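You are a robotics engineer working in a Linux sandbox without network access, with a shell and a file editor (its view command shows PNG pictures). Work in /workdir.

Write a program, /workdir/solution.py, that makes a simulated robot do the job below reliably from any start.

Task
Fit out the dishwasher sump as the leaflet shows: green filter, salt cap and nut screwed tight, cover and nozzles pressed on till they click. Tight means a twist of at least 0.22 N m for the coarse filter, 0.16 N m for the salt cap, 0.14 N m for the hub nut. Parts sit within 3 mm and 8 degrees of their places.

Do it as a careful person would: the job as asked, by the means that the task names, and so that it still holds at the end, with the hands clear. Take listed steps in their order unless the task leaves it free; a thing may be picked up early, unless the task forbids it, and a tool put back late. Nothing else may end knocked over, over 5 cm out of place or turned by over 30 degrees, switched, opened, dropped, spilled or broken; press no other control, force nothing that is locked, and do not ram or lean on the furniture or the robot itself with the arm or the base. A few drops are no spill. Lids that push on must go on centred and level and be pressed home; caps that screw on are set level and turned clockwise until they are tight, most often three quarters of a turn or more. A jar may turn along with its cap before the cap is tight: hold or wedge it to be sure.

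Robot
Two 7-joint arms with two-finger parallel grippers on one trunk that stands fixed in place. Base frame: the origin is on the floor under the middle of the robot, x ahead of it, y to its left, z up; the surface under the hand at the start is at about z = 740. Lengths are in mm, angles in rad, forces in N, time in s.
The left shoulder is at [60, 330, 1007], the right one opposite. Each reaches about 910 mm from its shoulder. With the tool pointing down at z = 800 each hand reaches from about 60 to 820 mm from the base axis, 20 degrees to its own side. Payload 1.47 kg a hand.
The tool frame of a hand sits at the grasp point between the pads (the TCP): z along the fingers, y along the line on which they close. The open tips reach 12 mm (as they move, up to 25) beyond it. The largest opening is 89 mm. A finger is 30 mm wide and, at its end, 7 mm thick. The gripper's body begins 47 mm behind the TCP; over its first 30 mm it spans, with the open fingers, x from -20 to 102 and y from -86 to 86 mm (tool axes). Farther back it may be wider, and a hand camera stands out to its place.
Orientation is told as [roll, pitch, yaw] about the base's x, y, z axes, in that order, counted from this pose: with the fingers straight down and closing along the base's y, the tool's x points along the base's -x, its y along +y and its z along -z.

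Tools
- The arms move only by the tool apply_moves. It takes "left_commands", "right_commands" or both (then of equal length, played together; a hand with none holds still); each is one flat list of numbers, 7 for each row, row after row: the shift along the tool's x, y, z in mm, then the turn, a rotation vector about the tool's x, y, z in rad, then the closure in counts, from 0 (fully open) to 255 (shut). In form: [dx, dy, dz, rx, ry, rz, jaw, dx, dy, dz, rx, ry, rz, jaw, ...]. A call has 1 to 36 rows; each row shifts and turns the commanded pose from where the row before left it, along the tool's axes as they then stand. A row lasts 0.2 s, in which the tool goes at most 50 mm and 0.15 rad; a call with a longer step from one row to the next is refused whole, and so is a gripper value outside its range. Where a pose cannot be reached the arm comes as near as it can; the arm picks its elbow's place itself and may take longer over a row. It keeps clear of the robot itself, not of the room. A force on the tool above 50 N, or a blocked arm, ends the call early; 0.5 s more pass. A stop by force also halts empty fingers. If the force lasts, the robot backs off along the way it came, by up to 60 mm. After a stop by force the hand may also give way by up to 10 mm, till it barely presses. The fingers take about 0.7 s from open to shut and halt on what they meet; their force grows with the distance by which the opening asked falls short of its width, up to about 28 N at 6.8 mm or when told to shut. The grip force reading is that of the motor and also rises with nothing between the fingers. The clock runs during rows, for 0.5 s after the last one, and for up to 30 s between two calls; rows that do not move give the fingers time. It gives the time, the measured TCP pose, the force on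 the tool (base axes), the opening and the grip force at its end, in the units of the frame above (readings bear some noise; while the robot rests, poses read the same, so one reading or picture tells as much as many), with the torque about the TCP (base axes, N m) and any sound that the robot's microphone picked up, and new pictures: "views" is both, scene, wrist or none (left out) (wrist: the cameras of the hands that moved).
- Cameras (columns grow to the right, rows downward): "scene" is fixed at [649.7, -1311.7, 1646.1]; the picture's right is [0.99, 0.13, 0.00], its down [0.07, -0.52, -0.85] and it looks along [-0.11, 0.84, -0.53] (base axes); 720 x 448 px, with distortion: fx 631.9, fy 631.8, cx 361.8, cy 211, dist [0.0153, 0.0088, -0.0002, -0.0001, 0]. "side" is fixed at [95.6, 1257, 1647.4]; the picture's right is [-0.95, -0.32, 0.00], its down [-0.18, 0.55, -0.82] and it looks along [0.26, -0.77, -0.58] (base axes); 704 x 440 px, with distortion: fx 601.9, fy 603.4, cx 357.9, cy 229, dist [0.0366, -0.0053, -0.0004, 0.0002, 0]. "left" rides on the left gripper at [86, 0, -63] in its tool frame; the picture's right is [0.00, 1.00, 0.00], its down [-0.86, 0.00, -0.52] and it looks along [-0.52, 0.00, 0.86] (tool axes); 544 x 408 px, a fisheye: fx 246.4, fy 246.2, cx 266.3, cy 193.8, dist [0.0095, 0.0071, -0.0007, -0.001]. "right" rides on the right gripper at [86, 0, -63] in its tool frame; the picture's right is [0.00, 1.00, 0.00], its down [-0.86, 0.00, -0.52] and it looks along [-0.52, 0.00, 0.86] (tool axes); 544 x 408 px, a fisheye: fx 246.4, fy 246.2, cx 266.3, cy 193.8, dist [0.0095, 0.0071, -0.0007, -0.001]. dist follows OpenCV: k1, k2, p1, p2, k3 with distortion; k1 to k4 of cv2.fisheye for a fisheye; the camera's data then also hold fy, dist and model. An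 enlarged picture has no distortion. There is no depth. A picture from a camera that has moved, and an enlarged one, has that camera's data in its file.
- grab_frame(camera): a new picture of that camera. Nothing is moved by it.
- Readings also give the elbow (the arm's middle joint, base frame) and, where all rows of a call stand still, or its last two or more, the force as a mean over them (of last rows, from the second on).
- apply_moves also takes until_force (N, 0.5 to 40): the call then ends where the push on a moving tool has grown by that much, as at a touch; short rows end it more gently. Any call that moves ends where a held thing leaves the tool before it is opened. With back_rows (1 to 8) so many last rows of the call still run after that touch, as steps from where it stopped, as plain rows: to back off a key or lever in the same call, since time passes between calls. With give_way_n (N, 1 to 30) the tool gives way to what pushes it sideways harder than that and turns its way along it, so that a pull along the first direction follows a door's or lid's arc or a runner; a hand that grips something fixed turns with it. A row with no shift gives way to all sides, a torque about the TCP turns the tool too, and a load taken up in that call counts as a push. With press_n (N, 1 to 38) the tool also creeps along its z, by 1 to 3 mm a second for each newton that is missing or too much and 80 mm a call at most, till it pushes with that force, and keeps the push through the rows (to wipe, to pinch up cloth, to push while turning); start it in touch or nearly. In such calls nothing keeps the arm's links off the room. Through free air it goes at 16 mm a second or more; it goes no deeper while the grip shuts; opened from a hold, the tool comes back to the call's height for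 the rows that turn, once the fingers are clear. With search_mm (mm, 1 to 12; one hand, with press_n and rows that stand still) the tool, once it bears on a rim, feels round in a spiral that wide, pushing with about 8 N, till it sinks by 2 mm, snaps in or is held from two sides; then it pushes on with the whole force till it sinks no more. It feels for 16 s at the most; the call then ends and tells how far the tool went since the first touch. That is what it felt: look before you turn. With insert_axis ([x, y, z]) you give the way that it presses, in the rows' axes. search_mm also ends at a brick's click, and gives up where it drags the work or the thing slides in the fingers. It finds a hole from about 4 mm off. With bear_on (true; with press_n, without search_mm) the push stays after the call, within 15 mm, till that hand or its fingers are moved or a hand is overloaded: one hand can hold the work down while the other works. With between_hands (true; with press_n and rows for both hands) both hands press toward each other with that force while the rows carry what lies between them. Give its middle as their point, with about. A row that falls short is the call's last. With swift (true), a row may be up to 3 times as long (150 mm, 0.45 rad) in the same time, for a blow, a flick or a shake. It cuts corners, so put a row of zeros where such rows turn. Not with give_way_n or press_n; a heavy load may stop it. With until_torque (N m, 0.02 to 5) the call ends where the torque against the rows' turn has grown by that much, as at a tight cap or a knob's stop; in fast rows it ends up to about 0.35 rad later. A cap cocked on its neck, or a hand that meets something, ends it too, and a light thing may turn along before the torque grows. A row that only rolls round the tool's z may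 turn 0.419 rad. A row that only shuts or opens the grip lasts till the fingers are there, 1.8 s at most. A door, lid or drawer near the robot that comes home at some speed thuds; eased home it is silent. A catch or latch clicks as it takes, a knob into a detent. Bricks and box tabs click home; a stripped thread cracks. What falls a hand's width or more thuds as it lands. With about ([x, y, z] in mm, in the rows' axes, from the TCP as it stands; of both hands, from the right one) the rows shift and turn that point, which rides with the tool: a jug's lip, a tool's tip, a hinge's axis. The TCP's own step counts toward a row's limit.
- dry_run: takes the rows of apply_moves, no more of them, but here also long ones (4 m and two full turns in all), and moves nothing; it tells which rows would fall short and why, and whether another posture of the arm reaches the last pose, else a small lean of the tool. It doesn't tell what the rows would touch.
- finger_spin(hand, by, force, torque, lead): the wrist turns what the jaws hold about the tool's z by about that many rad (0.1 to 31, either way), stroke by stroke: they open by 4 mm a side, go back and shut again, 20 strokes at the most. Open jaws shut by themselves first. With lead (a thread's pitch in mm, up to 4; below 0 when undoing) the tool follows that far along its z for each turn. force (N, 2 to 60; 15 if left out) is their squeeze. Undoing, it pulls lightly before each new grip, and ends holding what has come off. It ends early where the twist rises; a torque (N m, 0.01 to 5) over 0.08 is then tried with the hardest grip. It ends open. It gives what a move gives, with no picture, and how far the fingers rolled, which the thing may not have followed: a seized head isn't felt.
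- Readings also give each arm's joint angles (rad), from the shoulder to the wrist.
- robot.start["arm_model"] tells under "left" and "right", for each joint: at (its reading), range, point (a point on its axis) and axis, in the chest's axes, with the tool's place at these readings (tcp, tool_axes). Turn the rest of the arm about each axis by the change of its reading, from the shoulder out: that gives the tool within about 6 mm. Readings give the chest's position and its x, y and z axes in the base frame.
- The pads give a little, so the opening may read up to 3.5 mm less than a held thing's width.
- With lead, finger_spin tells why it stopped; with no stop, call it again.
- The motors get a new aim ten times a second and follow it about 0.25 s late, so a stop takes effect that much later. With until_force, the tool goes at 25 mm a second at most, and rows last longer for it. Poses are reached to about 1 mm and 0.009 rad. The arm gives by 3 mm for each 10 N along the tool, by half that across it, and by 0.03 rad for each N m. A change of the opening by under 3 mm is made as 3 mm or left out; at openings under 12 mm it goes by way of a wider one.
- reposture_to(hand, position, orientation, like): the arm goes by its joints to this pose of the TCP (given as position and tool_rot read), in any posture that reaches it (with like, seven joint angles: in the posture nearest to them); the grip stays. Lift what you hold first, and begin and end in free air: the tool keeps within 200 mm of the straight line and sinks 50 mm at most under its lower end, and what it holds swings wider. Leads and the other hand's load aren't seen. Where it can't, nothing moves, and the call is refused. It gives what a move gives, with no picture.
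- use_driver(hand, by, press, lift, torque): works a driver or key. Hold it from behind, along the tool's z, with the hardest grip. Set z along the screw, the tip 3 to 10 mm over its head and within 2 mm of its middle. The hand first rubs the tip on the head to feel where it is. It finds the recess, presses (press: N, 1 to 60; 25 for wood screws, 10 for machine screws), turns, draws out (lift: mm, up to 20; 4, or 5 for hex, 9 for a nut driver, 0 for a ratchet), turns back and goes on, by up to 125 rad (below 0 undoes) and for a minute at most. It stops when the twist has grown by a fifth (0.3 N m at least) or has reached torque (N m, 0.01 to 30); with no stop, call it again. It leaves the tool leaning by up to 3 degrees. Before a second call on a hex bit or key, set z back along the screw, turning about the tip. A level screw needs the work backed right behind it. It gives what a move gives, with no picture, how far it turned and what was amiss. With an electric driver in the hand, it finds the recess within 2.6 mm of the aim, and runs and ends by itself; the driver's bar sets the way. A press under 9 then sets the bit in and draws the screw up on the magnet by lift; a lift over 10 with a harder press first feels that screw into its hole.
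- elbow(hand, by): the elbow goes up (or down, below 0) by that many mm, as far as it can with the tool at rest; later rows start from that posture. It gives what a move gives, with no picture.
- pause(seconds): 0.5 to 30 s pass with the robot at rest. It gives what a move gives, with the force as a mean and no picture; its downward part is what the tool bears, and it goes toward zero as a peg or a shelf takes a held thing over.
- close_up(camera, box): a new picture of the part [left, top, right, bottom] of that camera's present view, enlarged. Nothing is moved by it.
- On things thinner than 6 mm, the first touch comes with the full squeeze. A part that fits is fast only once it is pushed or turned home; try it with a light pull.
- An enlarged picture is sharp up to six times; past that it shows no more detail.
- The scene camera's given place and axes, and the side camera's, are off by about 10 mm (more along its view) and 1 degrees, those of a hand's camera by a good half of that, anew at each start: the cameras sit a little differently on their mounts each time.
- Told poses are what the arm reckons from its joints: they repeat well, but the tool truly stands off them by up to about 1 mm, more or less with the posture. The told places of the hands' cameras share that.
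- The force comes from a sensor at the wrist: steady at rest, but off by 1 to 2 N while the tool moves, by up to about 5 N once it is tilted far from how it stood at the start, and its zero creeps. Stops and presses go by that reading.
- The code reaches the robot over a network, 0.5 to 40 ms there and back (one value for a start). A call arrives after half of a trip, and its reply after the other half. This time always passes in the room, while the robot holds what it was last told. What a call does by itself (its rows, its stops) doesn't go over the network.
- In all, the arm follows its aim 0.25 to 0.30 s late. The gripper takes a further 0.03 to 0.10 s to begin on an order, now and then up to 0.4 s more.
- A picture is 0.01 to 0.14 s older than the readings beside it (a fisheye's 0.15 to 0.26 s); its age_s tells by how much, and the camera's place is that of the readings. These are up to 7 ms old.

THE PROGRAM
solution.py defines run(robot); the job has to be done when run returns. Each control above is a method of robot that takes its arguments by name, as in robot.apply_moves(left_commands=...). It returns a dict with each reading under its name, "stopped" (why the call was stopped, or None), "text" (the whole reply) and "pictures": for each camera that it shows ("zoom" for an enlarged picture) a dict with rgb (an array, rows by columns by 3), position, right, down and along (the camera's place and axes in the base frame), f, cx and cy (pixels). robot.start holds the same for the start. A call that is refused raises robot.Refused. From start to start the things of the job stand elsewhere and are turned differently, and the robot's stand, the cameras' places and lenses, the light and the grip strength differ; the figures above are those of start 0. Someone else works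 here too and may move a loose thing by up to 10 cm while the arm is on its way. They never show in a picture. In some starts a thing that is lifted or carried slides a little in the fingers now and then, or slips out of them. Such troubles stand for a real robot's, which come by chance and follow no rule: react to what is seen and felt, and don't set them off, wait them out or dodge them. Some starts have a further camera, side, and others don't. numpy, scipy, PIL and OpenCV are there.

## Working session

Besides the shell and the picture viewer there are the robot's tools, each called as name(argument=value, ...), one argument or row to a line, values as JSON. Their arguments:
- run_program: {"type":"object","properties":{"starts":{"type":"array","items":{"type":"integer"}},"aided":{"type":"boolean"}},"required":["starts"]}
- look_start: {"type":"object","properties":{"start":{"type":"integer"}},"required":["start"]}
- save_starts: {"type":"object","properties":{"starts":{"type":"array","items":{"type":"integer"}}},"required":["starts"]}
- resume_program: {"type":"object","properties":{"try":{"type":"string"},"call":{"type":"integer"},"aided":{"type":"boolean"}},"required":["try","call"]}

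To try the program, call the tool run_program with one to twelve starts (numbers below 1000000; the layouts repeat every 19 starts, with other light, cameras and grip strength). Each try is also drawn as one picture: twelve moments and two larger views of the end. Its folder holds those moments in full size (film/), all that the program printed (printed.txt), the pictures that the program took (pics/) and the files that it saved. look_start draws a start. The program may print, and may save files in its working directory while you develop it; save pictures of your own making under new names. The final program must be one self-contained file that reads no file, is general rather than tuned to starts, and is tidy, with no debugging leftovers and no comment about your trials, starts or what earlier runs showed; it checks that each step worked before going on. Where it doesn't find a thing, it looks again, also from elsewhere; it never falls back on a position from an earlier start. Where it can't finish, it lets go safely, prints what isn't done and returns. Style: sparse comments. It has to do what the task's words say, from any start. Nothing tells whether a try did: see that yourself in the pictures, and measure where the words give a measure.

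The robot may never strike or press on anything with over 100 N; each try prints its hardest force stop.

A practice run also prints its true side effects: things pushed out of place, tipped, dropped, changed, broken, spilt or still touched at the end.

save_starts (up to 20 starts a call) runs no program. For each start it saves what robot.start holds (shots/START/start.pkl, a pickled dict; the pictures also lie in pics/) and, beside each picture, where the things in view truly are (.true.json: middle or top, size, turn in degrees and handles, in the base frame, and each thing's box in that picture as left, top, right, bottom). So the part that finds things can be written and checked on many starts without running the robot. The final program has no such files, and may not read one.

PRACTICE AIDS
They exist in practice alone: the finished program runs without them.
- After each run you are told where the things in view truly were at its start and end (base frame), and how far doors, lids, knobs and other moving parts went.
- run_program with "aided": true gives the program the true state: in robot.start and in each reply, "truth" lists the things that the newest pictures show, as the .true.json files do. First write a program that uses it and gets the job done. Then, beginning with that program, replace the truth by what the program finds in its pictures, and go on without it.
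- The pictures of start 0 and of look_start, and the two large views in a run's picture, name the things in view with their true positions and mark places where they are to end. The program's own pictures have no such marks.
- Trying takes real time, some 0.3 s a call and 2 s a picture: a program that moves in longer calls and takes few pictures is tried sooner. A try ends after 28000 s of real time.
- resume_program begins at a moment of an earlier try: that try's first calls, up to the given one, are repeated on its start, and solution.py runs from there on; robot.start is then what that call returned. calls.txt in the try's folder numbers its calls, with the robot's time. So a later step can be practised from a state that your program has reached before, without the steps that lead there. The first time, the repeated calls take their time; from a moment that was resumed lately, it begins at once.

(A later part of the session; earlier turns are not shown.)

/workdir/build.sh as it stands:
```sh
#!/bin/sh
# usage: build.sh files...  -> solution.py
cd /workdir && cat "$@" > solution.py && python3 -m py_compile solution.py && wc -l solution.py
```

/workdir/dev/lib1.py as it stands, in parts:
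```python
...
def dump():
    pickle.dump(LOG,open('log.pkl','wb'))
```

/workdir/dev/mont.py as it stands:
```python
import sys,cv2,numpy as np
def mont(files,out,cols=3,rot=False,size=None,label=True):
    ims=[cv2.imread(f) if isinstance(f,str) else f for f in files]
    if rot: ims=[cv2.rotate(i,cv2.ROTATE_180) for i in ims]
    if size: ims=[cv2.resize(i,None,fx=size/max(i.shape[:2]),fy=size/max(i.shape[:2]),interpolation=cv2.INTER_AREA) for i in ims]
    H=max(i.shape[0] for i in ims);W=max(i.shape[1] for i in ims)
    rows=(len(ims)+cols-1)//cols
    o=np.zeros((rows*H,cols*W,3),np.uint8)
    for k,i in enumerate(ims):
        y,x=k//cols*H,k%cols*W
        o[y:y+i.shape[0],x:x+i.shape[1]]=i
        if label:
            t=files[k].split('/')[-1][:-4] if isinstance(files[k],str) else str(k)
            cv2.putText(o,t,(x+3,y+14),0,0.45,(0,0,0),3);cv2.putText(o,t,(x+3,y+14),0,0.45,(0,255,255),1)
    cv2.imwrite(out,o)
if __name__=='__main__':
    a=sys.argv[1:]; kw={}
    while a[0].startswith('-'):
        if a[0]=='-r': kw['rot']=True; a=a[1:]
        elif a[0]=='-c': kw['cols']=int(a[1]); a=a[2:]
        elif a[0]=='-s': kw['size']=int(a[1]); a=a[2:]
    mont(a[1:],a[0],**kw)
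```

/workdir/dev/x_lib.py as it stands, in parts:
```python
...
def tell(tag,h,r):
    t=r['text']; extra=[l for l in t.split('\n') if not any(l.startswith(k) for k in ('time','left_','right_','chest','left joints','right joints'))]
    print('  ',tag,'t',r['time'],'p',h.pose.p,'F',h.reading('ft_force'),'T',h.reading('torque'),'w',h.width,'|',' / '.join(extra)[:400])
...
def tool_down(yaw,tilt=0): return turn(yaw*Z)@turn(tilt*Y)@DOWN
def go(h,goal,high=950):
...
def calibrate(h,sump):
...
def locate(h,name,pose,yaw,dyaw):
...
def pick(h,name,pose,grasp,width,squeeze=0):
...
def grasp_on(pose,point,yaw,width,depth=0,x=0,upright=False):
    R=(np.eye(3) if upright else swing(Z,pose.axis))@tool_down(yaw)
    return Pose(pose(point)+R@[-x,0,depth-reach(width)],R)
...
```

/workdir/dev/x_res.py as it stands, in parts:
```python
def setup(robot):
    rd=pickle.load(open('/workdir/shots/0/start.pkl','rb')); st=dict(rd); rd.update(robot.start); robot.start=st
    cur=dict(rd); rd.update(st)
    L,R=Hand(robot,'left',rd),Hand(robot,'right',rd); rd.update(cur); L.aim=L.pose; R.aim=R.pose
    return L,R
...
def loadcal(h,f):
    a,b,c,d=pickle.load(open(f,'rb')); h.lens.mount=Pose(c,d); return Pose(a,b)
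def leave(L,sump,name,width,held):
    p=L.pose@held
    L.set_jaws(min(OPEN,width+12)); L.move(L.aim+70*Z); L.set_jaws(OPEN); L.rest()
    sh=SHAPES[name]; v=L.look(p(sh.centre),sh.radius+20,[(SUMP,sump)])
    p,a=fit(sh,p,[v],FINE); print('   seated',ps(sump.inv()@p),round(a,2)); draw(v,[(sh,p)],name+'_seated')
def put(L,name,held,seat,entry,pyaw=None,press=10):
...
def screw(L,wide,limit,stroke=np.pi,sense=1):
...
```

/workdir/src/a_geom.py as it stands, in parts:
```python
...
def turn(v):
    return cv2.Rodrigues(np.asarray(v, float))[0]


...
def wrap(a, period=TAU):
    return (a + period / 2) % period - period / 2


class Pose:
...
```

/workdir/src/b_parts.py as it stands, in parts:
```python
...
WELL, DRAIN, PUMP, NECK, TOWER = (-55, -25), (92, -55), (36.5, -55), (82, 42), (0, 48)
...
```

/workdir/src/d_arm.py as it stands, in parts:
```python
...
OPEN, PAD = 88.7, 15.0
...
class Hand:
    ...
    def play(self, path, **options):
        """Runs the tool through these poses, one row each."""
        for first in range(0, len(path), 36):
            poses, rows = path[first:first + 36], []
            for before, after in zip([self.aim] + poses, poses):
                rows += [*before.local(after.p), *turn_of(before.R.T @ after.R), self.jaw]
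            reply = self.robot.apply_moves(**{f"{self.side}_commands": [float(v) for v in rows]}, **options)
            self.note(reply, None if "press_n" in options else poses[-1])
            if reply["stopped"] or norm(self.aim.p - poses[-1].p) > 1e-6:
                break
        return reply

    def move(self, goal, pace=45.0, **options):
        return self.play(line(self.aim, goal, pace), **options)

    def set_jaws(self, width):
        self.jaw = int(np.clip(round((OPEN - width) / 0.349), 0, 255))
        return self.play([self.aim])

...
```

View /tmp/m.png

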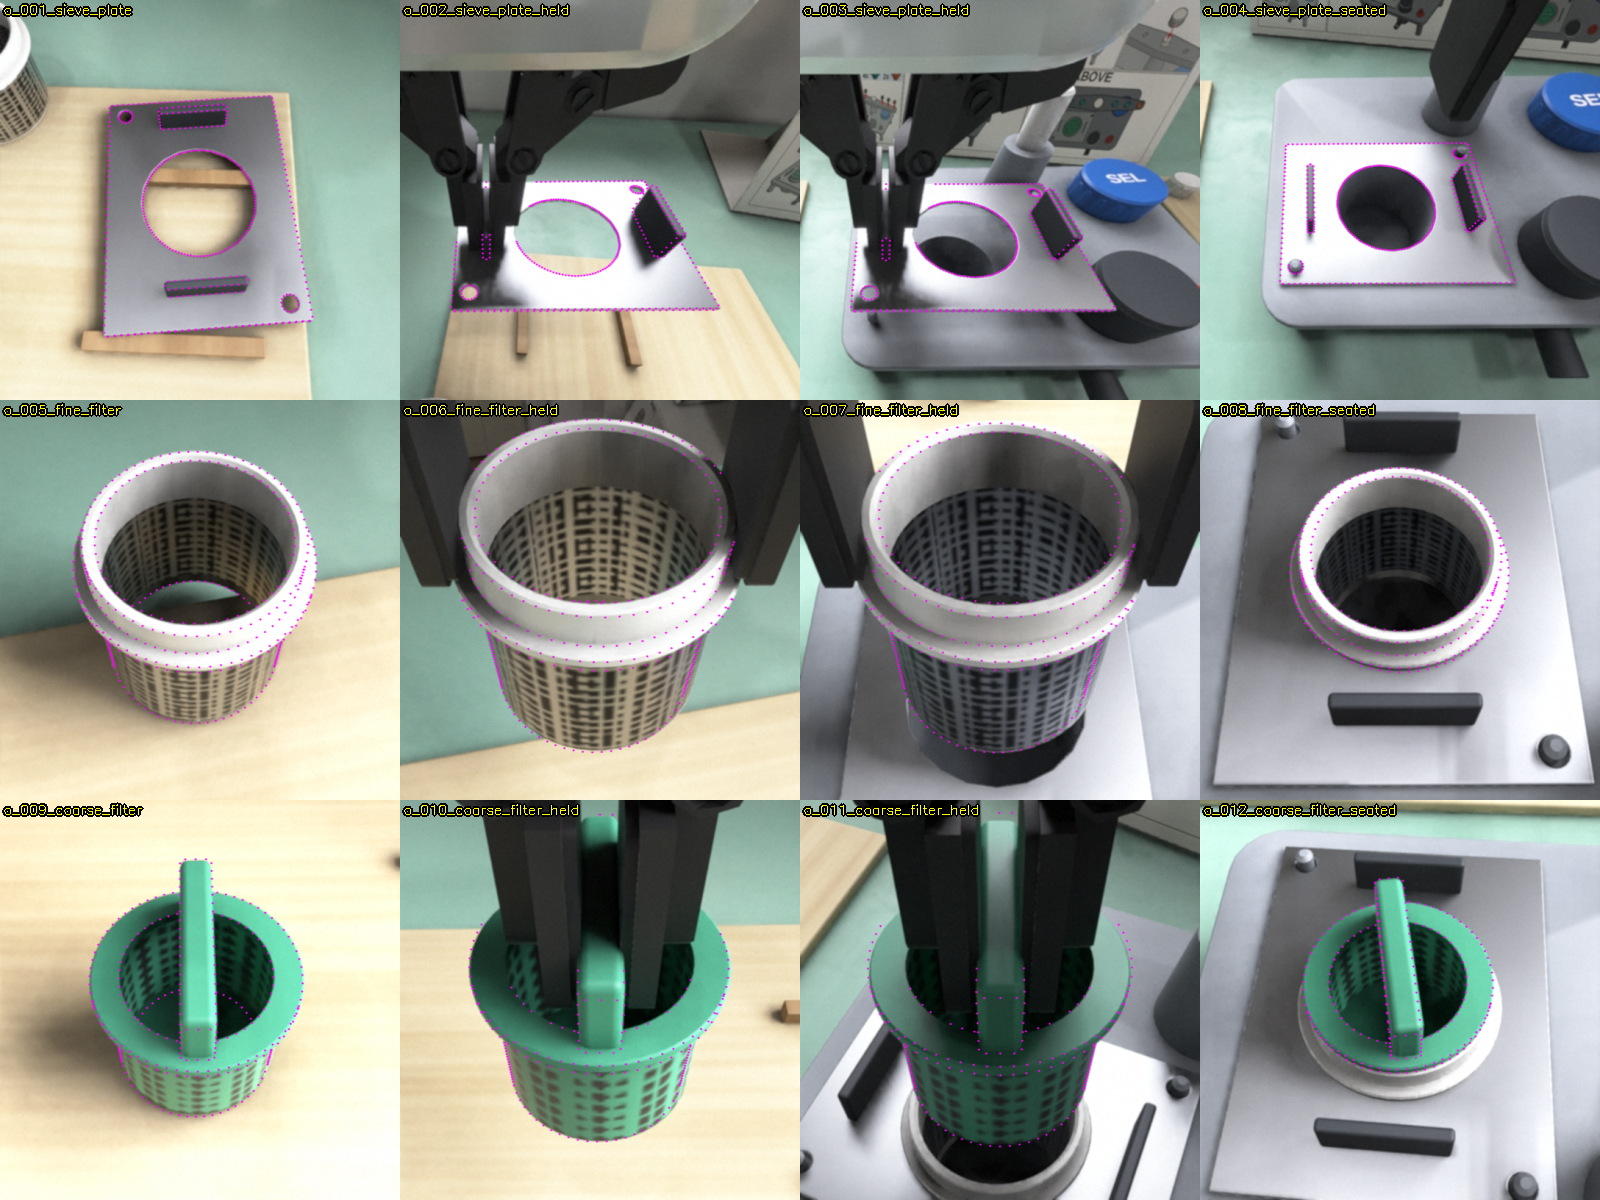

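```bash
cd /workdir
cat > dev/x2.py <<'E'
def run(robot):
    L,R=setup(robot)
    go(L,Pose((250,520,1050),tool_down(1.2)))
    sump=calibrate(R,Pose((528,110,740),turn(-np.pi/2*Z)))
    pickle.dump((sump.p,sump.R,R.lens.mount.p,R.lens.mount.R),open('cal_right.pkl','wb'))
    L=R
    def get(name,c,H,yaw0,point,width,yaw):
        pose=locate(L,name,Pose(np.array(c)-H/2*Z,turn(np.radians(yaw0)*Z)),yaw,1.5 if yaw<-2 else -1.5)
        if name in('spray arm',): yaw=yaw+wrap(pose.yaw-yaw,np.pi/2)
        return pick(L,name,pose,grasp_on(pose,point,yaw,width),width)
    name='bearing ring'; held=get(name,(524,-235,757.5),5,0,(0,0,0),32,-1.2)
    g,held=put(L,name,held,sump@Pose((*TOWER,100)),31,-1.2,press=0); leave(L,sump,name,32,held)
    name='spray arm'; held=get(name,(539,-348,756),16,16,(0,0,2.5),44,np.radians(16-180))
    g,held=put(L,name,held,sump@Pose((*TOWER,105)),26,press=0); leave(L,sump,name,44,held)
    name='hub nut'; held=get(name,(650,-142,756.5),16.3,0,(0,0,4),30,-1.2)
    g,held=put(L,name,held,sump@Pose((*TOWER,121)),10,-4.2,press=0)
    screw(L,42,0.25); print(L.pose.p-g.p); leave(L,sump,name,30,held)
E
./build.sh src/a_geom.py src/b_parts.py src/c_vision.py src/d_arm.py dev/x_lib.py dev/x_res.py dev/x2.py
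```

```text
689 solution.py
```

resume_program(
  try="012_start0",
  call=260,
)

```text
start 0: the program ran to its end; ended at 516 s after 138 calls; force stops 0; side effects: none; picture: runs/013_start0/film.png
truly, at the start (base frame, mm): dishwasher sump middle [515.0, 110.0, 805.0], turned -90.0 degrees; pump impeller middle [676.0, 383.0, 758.0], turned 147.0 degrees; check valve middle [649.0, 221.0, 754.0], turned 51.0 degrees; sieve plate middle [626.0, 493.0, 764.0], turned -82.0 degrees; fine filter middle [508.0, 548.0, 778.0], turned -13.0 degrees; bearing ring middle [524.0, -235.0, 757.0], turned -94.0 degrees; spare spray arm middle [539.0, -348.0, 756.0], turned 16.0 degrees; pump cover middle [529.0, 288.0, 757.0], turned 19.0 degrees; coarse filter middle [499.0, 429.0, 778.0], turned -89.0 degrees; salt cap middle [351.0, 430.0, 756.0], turned 144.0 degrees; hub nut middle [650.0, -142.0, 756.0], turned -112.0 degrees; orange nozzle middle [352.0, -96.0, 749.0], turned 29.0 degrees; teal nozzle middle [444.0, -60.0, 749.0], turned 103.0 degrees; teal nozzle middle [526.0, -45.0, 749.0], turned -3.0 degrees; teal nozzle middle [498.0, -159.0, 757.0], turned -150.0 degrees; teal nozzle middle [378.0, -37.0, 749.0], turned 153.0 degrees
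truly, at the end (base frame, mm): dishwasher sump middle [516.0, 110.0, 805.0], turned -90.0 degrees; check valve middle [473.0, 19.0, 804.0], turned 50.0 degrees; sieve plate middle [503.0, 165.0, 809.0], turned -90.0 degrees; fine filter middle [503.0, 165.0, 784.0], turned -2.0 degrees; bearing ring middle [576.0, 110.0, 842.0], turned -92.0 degrees; spare spray arm middle [536.0, -288.0, 756.0], turned 16.0 degrees; pump cover middle [473.0, 74.0, 813.0], turned 17.0 degrees; coarse filter middle [503.0, 165.0, 804.0], turned -79.0 degrees; salt cap middle [570.0, 28.0, 809.0], turned -86.0 degrees; hub nut middle [576.0, 110.0, 872.0], turned -107.0 degrees; orange nozzle middle [352.0, -96.0, 749.0], turned 29.0 degrees; teal nozzle middle [444.0, -60.0, 749.0], turned 103.0 degrees; teal nozzle middle [526.0, -45.0, 749.0], turned -3.0 degrees; teal nozzle middle [494.0, -160.0, 757.0], turned -167.0 degrees; teal nozzle middle [378.0, -37.0, 749.0], turned 153.0 degrees; orange nozzle middle [321.0, 30.0, 749.0], turned -35.0 degrees
 2.2] T [0.03 0.34 0.  ] w 29.6 | 
   turn 2.1 t 444.2 p [572.9 110.8 897.5] F [-8.  -1.9  3.3] T [-0.02  0.2  -0.03] w 29.6 | 
   turn 3.1 t 446.2 p [574.2 112.8 896.7] F [-2.7  3.8  1.5] T [0.01 0.29 0.  ] w 29.6 | 
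   shut t 450.7 p [576.4 108.9 896.6] F [-1.8 -1.8  0.7] T [-0.01  0.07  0.  ] w 29.6 | 
   turn 4.2 t 452.8 p [574.3 108.6 896. ] F [-6.2 -4.6  3. ] T [0.19 0.46 0.  ] w 29.6 | 
   turn 5.2 t 454.7 p [572.9 110.6 895.5] F [-7.9 -2.2  3.2] T [ 0.    0.22 -0.01] w 29.6 | 
   turn 6.3 t 456.7 p [574.1 112.5 894.9] F [-3.3  3.   1.6] T [0.   0.18 0.  ] w 29.6 | 
   shut t 461.2 p [576.9 108.2 894. ] F [-1.9 -1.6  0.5] T [ 0.01  0.04 -0.01] w 29.6 | 
   turn 7.3 t 463.1 p [573.9 108.2 893.4] F [-6.7 -4.8  2.3] T [0.1  0.51 0.01] w 29.6 | 
   turn 8.4 t 465.1 p [572.8 110.6 892.8] F [-7.6 -1.9  1.4] T [ 0.06  0.22 -0.03] w 29.6 | 
   turn 9.4 t 467.1 p [573.9 113.2 892.3] F [-2.4  4.   0. ] T [ 0.13  0.21 -0.01] w 29.6 | 
   shut t 471.7 p [576.6 108.7 892. ] F [-2.2 -2.   0.9] T [ 0.03  0.01 -0.01] w 29.6 | 
   turn 10.5 t 473.8 p [574.1 108.4 891.6] F [-7.2 -4.1  1.6] T [0.23 0.5  0.01] w 29.6 | 
   turn 11.5 t 475.8 p [572.9 110.8 890.9] F [-8.6 -2.3  1.9] T [ 0.27  0.27 -0.02] w 29.6 | 
   turn 12.5 t 477.7 p [574.1 112.6 890.4] F [-3.1  3.9  1. ] T [-0.05  0.33 -0.02] w 29.6 | 
   shut t 482.6 p [576.6 108.6 890.1] F [-1.  -1.2  0.2] T [ 0.05  0.   -0.03] w 29.6 | 
   turn 13.6 t 484.5 p [574.4 108.5 889.8] F [-6.7 -3.8  1.4] T [0.27 0.43 0.  ] w 29.6 | 
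   turn 14.6 t 486.5 p [573.4 110.7 889.2] F [-8.9 -2.8  3. ] T [ 0.25  0.28 -0.02] w 29.6 | 
   turn 15.7 t 488.4 p [574.1 112.6 888.3] F [-3.   3.7  0.7] T [0.12 0.41 0.  ] w 29.6 | 
   shut t 493.6 p [576.9 108.  888. ] F [-0.8 -0.9  0.4] T [ 0.06  0.03 -0.03] w 29.6 | 
   turn 16.7 t 495.6 p [574.2 108.1 887.6] F [-5.6 -3.4  1.7] T [0.25 0.52 0.  ] w 29.6 | 
   turn 17.8 t 497.6 p [572.7 110.8 886.9] F [-8.7 -2.9  2.8] T [ 0.3   0.23 -0.02] w 29.6 | 
   turn 18.8 t 499.5 p [574.2 112.8 886.3] F [-2.9  4.   1.2] T [ 0.11  0.27 -0.01] w 29.6 | 
   shut t 504.8 p [576.8 107.9 885.4] F [-2.2 -2.2  0.5] T [ 0.04  0.03 -0.04] w 29.6 | 
   turn 19.9 t 506.7 p [574.1 108.  884.8] F [-5.7 -3.7  1.6] T [ 0.15  0.53 -0.01] w 29.6 | 
   turn 20.9 t 508.7 p [572.9 110.8 884.5] F [-8.1 -1.6  1. ] T [ 0.31  0.14 -0.04] w 29.6 | 
   turn 22.0 t 510.6 p [574.2 112.8 884. ] F [-2.1  5.   0. ] T [-0.06  0.24 -0.01] w 29.6 | 
[-2.75  3.9  -7.7 ]
   seated [ -0.52  47.64 121.73] ax [2.34 0.78] yaw -58.4 0.62
```

```bash
cd /workdir; head -28 runs/013_start0/printed.txt | cut -c1-170; grep -n "" runs/013_start0/calls.txt | sed -n 290,345p | awk '{printf "%s %s %s; ",$1,$2,$4}' | sed 's/[0-9]*://g;s/apply_moves/m/g'; ./py dev/mont.py -r -c 5 -s 320 /tmp/m.png runs/013_start0/o_*.png
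```

```text
NO IK [493.95 232.78 964.18]
NO IK [588.17 146.17 954.44]
right sump [527.96 110.18 740.25] ax [-0.04  0.14] yaw -89.8 agree 0.36 mount [ 1.57 -1.16  2.81] [-0.44  0.16  0.07]
     [ 0.24 -0.11 -0.31] [-0.05 -0.1  -0.05] 0.34
     [ 0.3   0.05 -0.16] [-0.12 -0.07 -0.1 ] 0.45
     [-0.01 -0.11  0.01] [ 0.   -0.16  0.05] 0.31
     [0.15 0.06 0.22] [ 0.07 -0.08 -0.03] 0.35
bearing ring at [ 523.71 -235.38  754.92] ax [0.47 0.91] yaw -0.1 agree 0.73
   closed t 359.9 p [ 523.7 -235.4  779.1] F [-0.1 -0.4  0. ] T [ 0.04  0.   -0.03] w 32.0 | 
   in hand [ 0.18  0.14 21.24] moved [-0.13 -0.18 -0.44] [-0.27  0.31 -0.  ] agree 0.63 w 32.0 F [ 0.  -0.2  0. ]
   in hand [ 0.33  0.13 21.13] moved [ 0.15 -0.   -0.1 ] [ 0.09  0.24 -0.  ] agree 0.64 w 32.0 F [ 0.  -0.2  0. ]
   down t 371.7 p [575.9 110.4 892.2] F [-0.2 -0.4  0.1] T [ 0.    0.01 -0.04] w 32.0 | stopped in row 6 (right hand): the force on the tool changed by as much as was ask
    off [ 0.11 -0.05 28.28]
   seated [  0.04  48.01 124.76] ax [ 3.84 -1.13] yaw 91.0 0.2
spray arm at [ 538.24 -347.48  747.8 ] ax [ 0.38 -0.39] yaw 16.0 agree 0.51
   descend t 388.7 p [ 538.3 -347.4  777.2] F [-0.1 -0.5  0.4] T [ 0.06  0.03 -0.02] w 58.5 | stopped in row 7 (right hand): the force on the tool changed by as much as w
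   closed t 390.0 p [ 538.4 -347.3  776.9] F [ 0.  -0.3  0. ] T [ 0.03  0.01 -0.03] w 0.0 | 
   in hand [-0.29  1.15 23.84] moved [-0.2   0.7   2.75] [-0.84 -0.52 -0.23] agree 0.14 w 0.0 F [ 0.1 -0.2  0. ]
   in hand [-2.34  2.14 24.55] moved [-2.05  0.99  0.71] [ 0.18  0.44 -0.3 ] agree 0.16 w 0.0 F [ 0.  -0.3  0.1]
   down t 402.5 p [578.  108.8 895.7] F [-0.1 -0.2  0.6] T [ 0.03 -0.02 -0.03] w 0.0 | stopped in row 7 (right hand): the force on the tool changed by as much as was aske
    off [ 0.39  0.4  17.83]
   seated [ -2.5   51.77 116.66] ax [  2.39 -11.64] yaw -0.4 0.07
hub nut at [ 649.76 -142.33  747.15] ax [-0.11  0.51] yaw -12.4 agree 0.75
   closed t 423.2 p [ 649.3 -141.9  775.4] F [ 0.  -0.2  0. ] T [ 0.03  0.   -0.04] w 29.6 | 
   in hand [-2.85  0.14 21.88] moved [-2.46 -0.25  1.78] [ 0.29 -2.01  0.04] agree 0.64 w 29.6 F [0.1 0.  0. ]
   in hand [-3.08  0.12 22.16] moved [-0.22 -0.01  0.28] [-0.39 -0.39 -0.07] agree 0.62 w 29.6 F [ 0.  -0.3  0.1]
   down t 436.2 p [577.5 109.7 898.2] F [ 0.1 -0.1  0.8] T [ 0.04  0.01 -0.03] w 29.6 | stopped in row 6 (right hand): the force on the tool changed by as much as was ask
    off [0.55 0.8  6.5 ]
290 362.3 close_up; 291 363.5 m; 292 365.6 reposture_to; 293 367.1 m; 294 368.2 pause; 295 368.3 close_up; 296 370.1 m; 297 371.7 m; 298 372.7 m; 299 373.8 m; 300 374.9 m; 301 376.1 pause; 302 376.1 close_up; 303 377.1 m; 304 379.2 reposture_to; 305 380.4 pause; 306 380.4 close_up; 307 382.9 reposture_to; 308 384.0 pause; 309 384.1 close_up; 310 385.2 m; 311 386.4 m; 312 388.7 m; 313 390.0 m; 314 391.2 m; 315 392.3 pause; 316 392.4 close_up; 317 393.7 m; 318 397.4 reposture_to; 319 398.3 m; 320 399.5 pause; 321 399.5 close_up; 322 400.5 m; 323 402.5 m; 324 403.7 m; 325 404.6 m; 326 405.8 m; 327 406.9 pause; 328 407.0 close_up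; 329 410.5 reposture_to; 330 411.2 m; 331 412.4 pause; 332 412.4 close_up; 333 413.2 m; 334 415.6 reposture_to; 335 416.6 m; 336 417.7 pause; 337 417.7 close_up; 338 419.1 m; 339 420.1 m; 340 422.0 m; 341 423.2 m; 342 424.4 m; 343 425.5 pause; 344 425.5 close_up; 345 426.8 m; 
```

View /tmp/m.png

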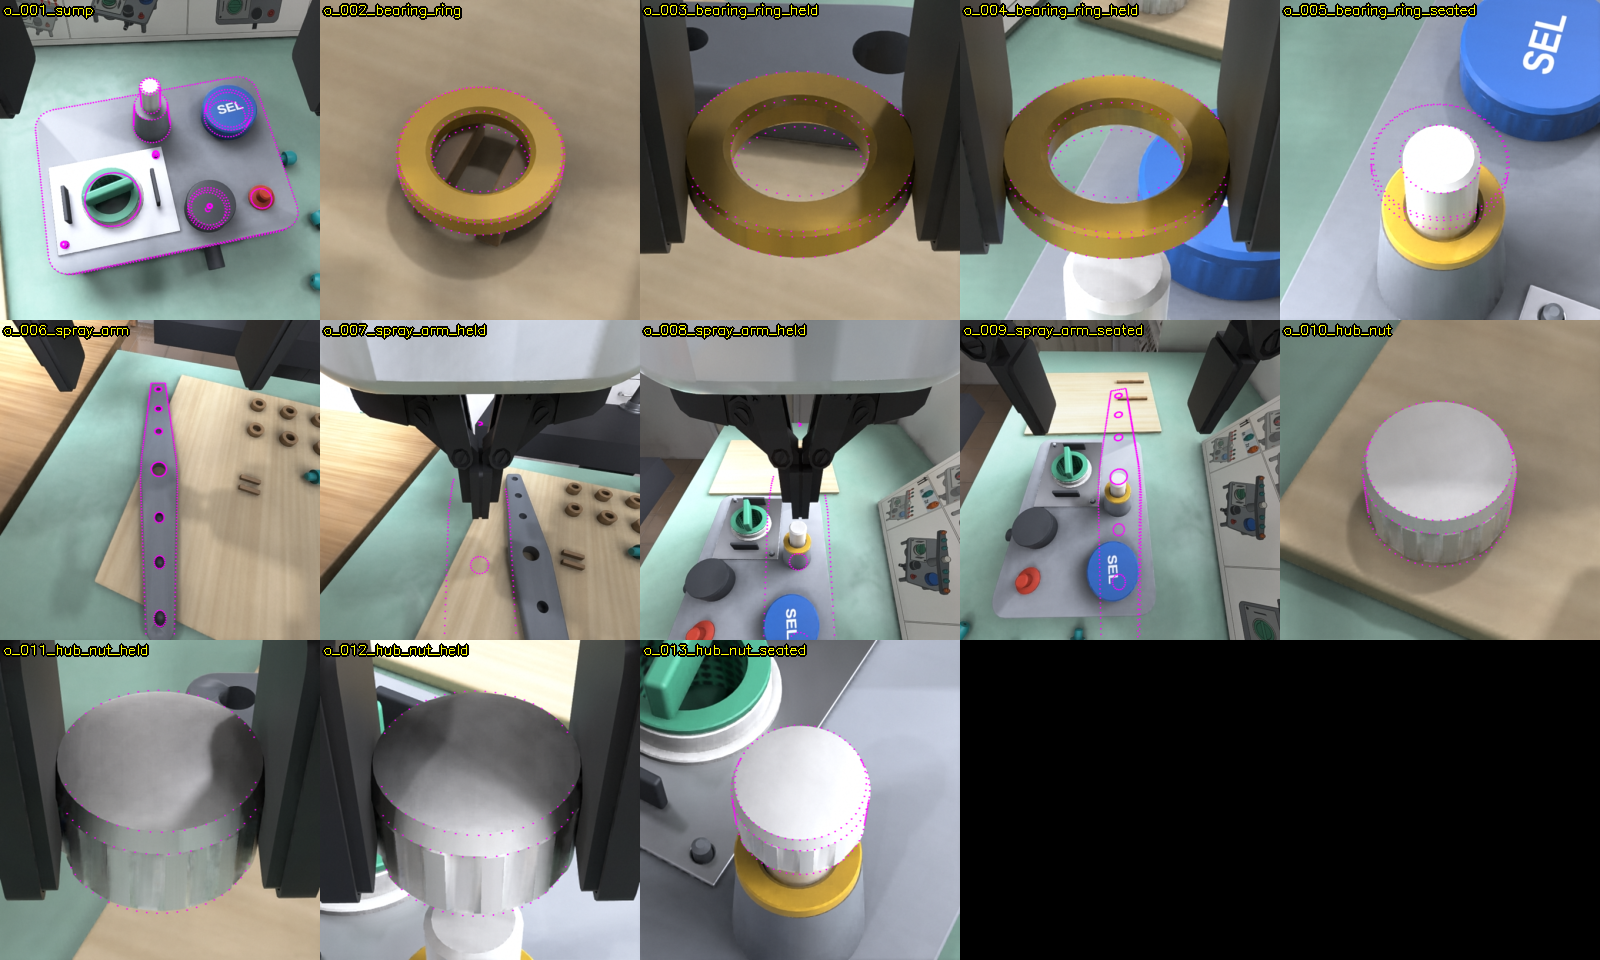

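```bash
cd /workdir
cat > dev/x2.py <<'E'
def run(robot):
    L,R=setup(robot); L=R; R.jaw=255
    sump=loadcal(R,'/workdir/runs/013_start0/cal_right.pkl')
    for k in range(7):
        r=L.move(L.aim+-1*Z); tell('step',L,r)
    r=L.move(L.aim+-28*Z,4,until_force=14); tell('rest',L,r)
    L.set_jaws(44); L.move(L.aim+70*Z); L.set_jaws(OPEN)
    def get(name,c,H,yaw0,point,width,yaw):
        pose=locate(L,name,Pose(np.array(c)-H/2*Z,turn(np.radians(yaw0)*Z)),yaw,1.5 if yaw<-2 else -1.5)
        if name in('spray arm',): yaw=yaw+wrap(pose.yaw-yaw,np.pi/2)
        return pick(L,name,pose,grasp_on(pose,point,yaw,width),width)
    name='spray arm'; held=get(name,(539,-348,756),16,16,(0,0,2.5),44,np.radians(16-180))
    if L.width<30:
        L.set_jaws(OPEN); held=get(name,(536,-288,756),16,16,(0,0,2.5),44,np.radians(16-180))
    g,held=put(L,name,held,sump@Pose((*TOWER,105)),26,press=8); L.move(L.aim+2*Z); leave(L,sump,name,44,held)
    name='hub nut'; held=get(name,(650,-142,756.5),16.3,0,(0,0,5),30,-1.2)
    g,held=put(L,name,Pose((0,0,held.p[2]),held.R),sump@Pose((*TOWER,121)),10,-4.2,press=0)
    L.set_jaws(42); L.move(Pose([*sump([*TOWER,0])[:2],L.aim.p[2]],tool_down(-4.2)))
    screw(L,42,0.25); print(L.pose.p-g.p); leave(L,sump,name,30,held)
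E
./build.sh src/a_geom.py src/b_parts.py src/c_vision.py src/d_arm.py dev/x_lib.py dev/x_res.py dev/x2.py
```

```text
691 solution.py
```

resume_program(
  try="013_start0",
  call=296,
)

```text
start 0: the program ran to its end; ended at 541 s after 126 calls; force stops 0; side effects: none; picture: runs/014_start0/film.png
truly, at the start (base frame, mm): dishwasher sump middle [515.0, 110.0, 805.0], turned -90.0 degrees; pump impeller middle [676.0, 383.0, 758.0], turned 147.0 degrees; check valve middle [649.0, 221.0, 754.0], turned 51.0 degrees; sieve plate middle [626.0, 493.0, 764.0], turned -82.0 degrees; fine filter middle [508.0, 548.0, 778.0], turned -13.0 degrees; bearing ring middle [524.0, -235.0, 757.0], turned -94.0 degrees; spare spray arm middle [539.0, -348.0, 756.0], turned 16.0 degrees; pump cover middle [529.0, 288.0, 757.0], turned 19.0 degrees; coarse filter middle [499.0, 429.0, 778.0], turned -89.0 degrees; salt cap middle [351.0, 430.0, 756.0], turned 144.0 degrees; hub nut middle [650.0, -142.0, 756.0], turned -112.0 degrees; orange nozzle middle [352.0, -96.0, 749.0], turned 29.0 degrees; teal nozzle middle [444.0, -60.0, 749.0], turned 103.0 degrees; teal nozzle middle [526.0, -45.0, 749.0], turned -3.0 degrees; teal nozzle middle [498.0, -159.0, 757.0], turned -150.0 degrees; teal nozzle middle [378.0, -37.0, 749.0], turned 153.0 degrees
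truly, at the end (base frame, mm): dishwasher sump middle [516.0, 110.0, 805.0], turned -90.0 degrees; check valve middle [473.0, 19.0, 804.0], turned 50.0 degrees; sieve plate middle [503.0, 165.0, 809.0], turned -90.0 degrees; fine filter middle [503.0, 165.0, 784.0], turned -2.0 degrees; bearing ring middle [576.0, 110.0, 842.0], turned -94.0 degrees; spare spray arm middle [576.0, 110.0, 853.0], turned -90.0 degrees; pump cover middle [473.0, 74.0, 813.0], turned 17.0 degrees; coarse filter middle [503.0, 165.0, 804.0], turned -79.0 degrees; salt cap middle [569.0, 28.0, 809.0], turned -86.0 degrees; hub nut middle [576.0, 110.0, 872.0], turned -105.0 degrees; orange nozzle middle [352.0, -96.0, 749.0], turned 29.0 degrees; teal nozzle middle [444.0, -60.0, 749.0], turned 103.0 degrees; teal nozzle middle [526.0, -45.0, 749.0], turned -3.0 degrees; teal nozzle middle [494.0, -160.0, 757.0], turned -167.0 degrees; teal nozzle middle [378.0, -37.0, 749.0], turned 153.0 degrees; orange nozzle middle [321.0, 30.0, 749.0], turned -35.0 degrees
  899.5] F [-0.2  0.2  0. ] T [ 0.04  0.02 -0.03] w 29.6 | 
   turn 2.1 t 473.3 p [575.6 110.  899.2] F [ 0.3 -0.2  0.1] T [ 0.05  0.   -0.03] w 29.6 | 
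   turn 3.1 t 475.3 p [575.7 110.2 898.8] F [-0.2 -0.7  2.4] T [ 0.02 -0.01 -0.02] w 29.6 | 
   shut t 480.0 p [575.9 109.9 898.1] F [1.6 1.  0.3] T [ 0.09 -0.03 -0.01] w 29.6 | 
   turn 4.2 t 481.9 p [575.6 109.9 897.7] F [0.3 0.  0.6] T [ 0.06 -0.02 -0.01] w 29.6 | 
   turn 5.2 t 483.9 p [575.4 109.9 897.4] F [-0.2 -0.3  2.3] T [ 0.04  0.02 -0.03] w 29.6 | 
   turn 6.3 t 485.9 p [575.5 110.2 897. ] F [ 0.1 -0.2  2.4] T [ 0.04 -0.01 -0.03] w 29.6 | 
   shut t 490.1 p [575.8 109.5 896.5] F [1.1 0.6 1.6] T [ 0.06 -0.01 -0.02] w 29.6 | 
   turn 7.3 t 492.1 p [575.4 109.4 896.1] F [ 0.7 -0.1  2.5] T [ 0.03 -0.02  0.  ] w 29.6 | 
   turn 8.4 t 494.1 p [575.2 110.  895.5] F [-0.1 -0.5  2.6] T [0.06 0.   0.  ] w 29.6 | 
   turn 9.4 t 496.0 p [575.4 110.3 895.1] F [-0.8  1.   2.5] T [ 0.11 -0.18 -0.04] w 29.6 | 
   shut t 500.1 p [576.1 109.6 893.9] F [1.1 0.4 0.1] T [ 0.1  -0.03 -0.03] w 29.6 | 
   turn 10.5 t 502.1 p [575.4 109.7 893.5] F [ 0.3 -0.3  0. ] T [ 0.05  0.   -0.03] w 29.6 | 
   turn 11.5 t 504.0 p [575.1 110.  893.1] F [-0.2  0.1  2.3] T [ 0.05  0.02 -0.02] w 29.6 | 
   turn 12.6 t 506.0 p [575.4 110.5 892.9] F [0.6 2.  2. ] T [ 0.18 -0.02 -0.01] w 29.6 | 
   shut t 510.3 p [575.5 110.2 891.6] F [ 2.1  1.4 -0.1] T [ 0.06 -0.03 -0.02] w 29.6 | 
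   turn 13.6 t 512.2 p [575.5 110.1 891.3] F [2.8 1.2 0.1] T [ 0.14  0.01 -0.01] w 29.6 | 
   turn 14.7 t 514.2 p [575.6 110.  890.8] F [3.  1.4 0.3] T [ 0.09 -0.01 -0.02] w 29.6 | 
   turn 15.7 t 516.2 p [575.6 109.9 890.5] F [2.9 1.3 0.8] T [0.05 0.03 0.  ] w 29.6 | 
   shut t 520.6 p [575.7 109.7 889.9] F [2.8 1.5 0. ] T [ 0.07 -0.02 -0.04] w 29.6 | 
   turn 16.8 t 522.5 p [575.5 109.7 889.6] F [-0.8 -0.9  2.4] T [0.06 0.03 0.  ] w 29.6 | 
   turn 17.8 t 524.5 p [575.3 110.1 889.4] F [0.  0.  2.4] T [ 0.09 -0.01 -0.03] w 29.6 | 
   turn 18.9 t 526.5 p [575.3 110.2 889. ] F [-0.2 -0.1  2.6] T [ 0.05 -0.02  0.  ] w 29.6 | 
   shut t 530.6 p [575.6 110.4 887.5] F [0.7 0.7 0. ] T [ 0.05 -0.04 -0.04] w 29.6 | 
   turn 19.9 t 532.6 p [575.8 110.4 887.1] F [1.9 1.4 0. ] T [ 0.09 -0.01 -0.01] w 29.6 | 
   turn 20.9 t 534.5 p [575.8 109.9 886.8] F [2.2 0.9 1.3] T [ 0.05 -0.05 -0.03] w 29.6 | 
   turn 22.0 t 536.5 p [575.6 109.8 886.4] F [2.2 0.7 1.1] T [ 0.22  0.01 -0.03] w 29.6 | 
[ 1.08 -2.92 -6.99]
   seated [  1.11  48.02 128.26] ax [17.02  9.73] yaw -80.0 0.62
```

```bash
cd /workdir; head -28 runs/014_start0/printed.txt | cut -c1-150; sed -n 360,385p runs/014_start0/calls.txt | awk '{printf "%s %s %s; ",$1,$2,$4}' | sed 's/apply_moves/m/g'; ./py dev/mont.py -r -c 5 -s 320 /tmp/m.png runs/014_start0/o_*.png
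```

```text
   step t 370.8 p [575.9 110.7 896.8] F [ 0.1 -0.2  0.1] T [ 0.03  0.02 -0.03] w 32.0 | 
   step t 371.6 p [576.  110.6 895.6] F [ 0.  -0.3  0.1] T [ 0.03  0.   -0.03] w 32.0 | 
   step t 372.4 p [575.7 110.5 894.4] F [-0.1 -0.2  0.1] T [ 0.03 -0.02 -0.04] w 32.0 | 
   step t 373.1 p [575.8 110.5 894.2] F [ 0.3 -0.1  0. ] T [ 0.01  0.03 -0.03] w 32.0 | 
   step t 373.9 p [575.7 110.8 893. ] F [ 0.1 -0.3 -0.1] T [ 0.03  0.02 -0.04] w 32.0 | 
   step t 374.6 p [575.7 110.5 891.5] F [ 0.1 -0.1 -0.1] T [ 0.01  0.01 -0.03] w 32.0 | 
   step t 375.4 p [575.9 110.6 890.6] F [-0.1 -0.2  0. ] T [ 0.02 -0.01 -0.03] w 32.0 | 
   rest t 377.4 p [575.9 110.6 864.7] F [-0.4 -0.9  2.6] T [ 0.    0.05 -0.01] w 32.0 | 
spray arm at [ 538.43 -347.43  747.56] ax [ 0.3  -0.03] yaw 16.0 agree 0.50
   descend t 393.4 p [ 538.9 -347.1  777.4] F [-0.6 -0.1  1.3] T [ 0.1   0.04 -0.01] w 58.8 | stopped in row 7 (right hand): the force on the tool cha
   closed t 394.5 p [ 539.  -346.9  777.4] F [ 0.1 -0.4  0. ] T [ 0.06  0.01 -0.03] w 0.0 | 
   in hand [-1.04  1.31 23.61] moved [-0.45  0.83  1.77] [ 0.08  0.01 -0.21] agree 0.19 w 0.0 F [ 0.1 -0.3  0. ]
spray arm at [ 535.4  -287.13  747.77] ax [0.21 0.41] yaw 16.0 agree 0.50
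   closed t 412.9 p [ 535.4 -286.6  774. ] F [-0.9 -0.4  3. ] T [-0.02  0.05 -0.05] w 45.2 | 
   in hand [-0.34  0.09 18.5 ] moved [-0.4  -0.21  0.27] [ 0.25 -0.17  0.07] agree 0.73 w 45.2 F [ 0.  -0.1 -0.6]
   in hand [-0.13 -0.05 18.43] moved [ 0.21 -0.13 -0.07] [ 0.89 -0.03  0.01] agree 0.63 w 45.2 F [ 0.1 -0.2 -0.7]
   down t 425.7 p [576.4 110.5 871.1] F [-1.7 -1.9  2.9] T [ 0.01 -0.01 -0.04] w 45.2 | 
    off [ 0.16 -0.06 -0.61]
   press t 427.3 p [576.4 110.5 871. ] F [-4.6 -4.3  8.1] T [ 0.    0.   -0.04] w 45.2 | 
    off [ 0.16 -0.06 -0.71]
   seated [  0.82  46.31 104.87] ax [0.03 7.44] yaw -0.2 0.38
hub nut at [ 649.79 -142.19  747.38] ax [0.32 0.31] yaw 0.0 agree 0.77
   closed t 448.7 p [ 650.  -142.3  776.5] F [ 0.2 -0.3  0.2] T [ 0.04  0.03 -0.03] w 29.6 | 
   in hand [-2.45  0.15 22.87] moved [-2.66  0.1   1.9 ] [ 0.09 -2.38  0.01] agree 0.64 w 29.6 F [ 0.1 -0.3  0. ]
   in hand [-3.02 -0.08 23.89] moved [-3.38 -0.09  1.02] [ -0.45 -10.5   -0.38] agree 0.40 w 29.6 F [ 0.1 -0.2  0. ]
   down t 462.7 p [575.5 113.4 900.8] F [ 0.  -0.1  0.5] T [ 0.05  0.01 -0.03] w 29.6 | stopped in row 6 (right hand): the force on the tool changed b
    off [0.98 0.68 7.41]
   shut t 469.4 p [575.9 109.9 899.8] F [2.1 1.2 0.1] T [ 0.05 -0.03 -0.01] w 29.6 | 
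360 444.9 m; 361 445.6 m; 362 447.6 m; 363 448.7 m; 364 449.9 m; 365 451.0 pause; 366 451.1 close_up; 367 452.4 m; 368 457.0 reposture_to; 369 458.6 m; 370 459.7 pause; 371 459.7 close_up; 372 460.9 m; 373 462.7 m; 374 464.4 m; 375 465.4 m; 376 466.2 m; 377 468.4 m; 378 469.4 m; 379 471.4 m; 380 473.3 m; 381 475.3 m; 382 476.2 m; 383 478.5 m; 384 480.0 m; 385 481.9 m; 
```

View /tmp/m.png

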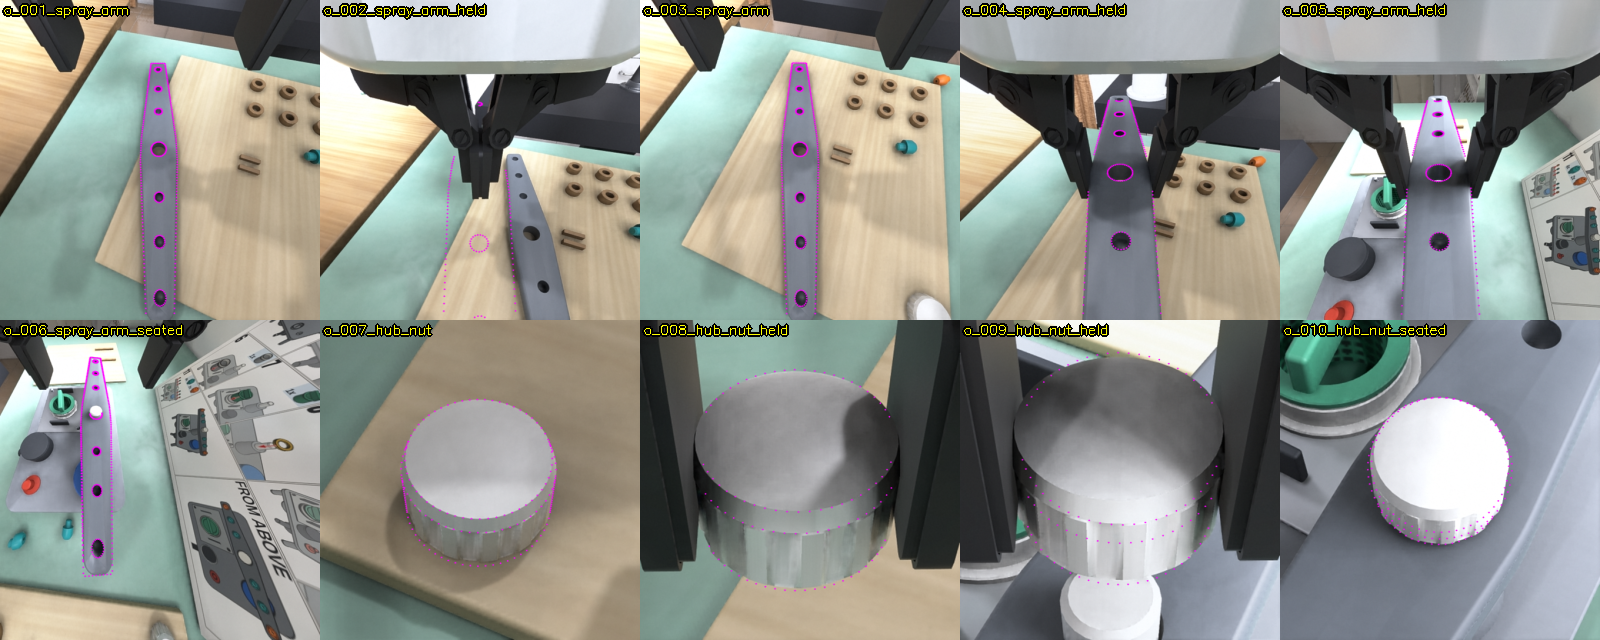

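```bash
cd /workdir && ls runs/00[2-4]_start0/pics | head -60; ls /tmp/*.png
```

```text
runs/002_start0/pics:
000_left.json
000_left.png
000_right.json
000_right.png
000_scene.json
000_scene.png
000_side.json
000_side.png
001_zoom.json
001_zoom.png
002_zoom.json
002_zoom.png
003_zoom.json
003_zoom.png
004_zoom.json
004_zoom.png
005_zoom.json
005_zoom.png
006_zoom.json
006_zoom.png
007_zoom.json
007_zoom.png
008_zoom.json
008_zoom.png
009_zoom.json
009_zoom.png

runs/003_start0/pics:
000_left.json
000_left.png
000_right.json
000_right.png
000_scene.json
000_scene.png
000_side.json
000_side.png
002_right.json
002_right.png
003_zoom.json
003_zoom.png
004_zoom.json
004_zoom.png
005_zoom.json
005_zoom.png
006_zoom.json
006_zoom.png
007_zoom.json
007_zoom.png
008_zoom.json
008_zoom.png

runs/004_start0/pics:
000_left.json
000_left.png
000_right.json
000_right.png
000_scene.json
000_scene.png
000_side.json
/tmp/a.png
/tmp/b.png
/tmp/c.png
/tmp/left_a.png
/tmp/left_b.png
/tmp/m.png
/tmp/right_a.png
/tmp/right_b.png
/tmp/scene_a.png
/tmp/scene_b.png
/tmp/side_a.png
/tmp/side_b.png
```

```bash
cd /workdir && ./py dev/mont.py -r -c 3 -s 544 /tmp/m.png runs/003_start0/pics/00[3-8]_zoom.png
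```

```text
(no output)
```

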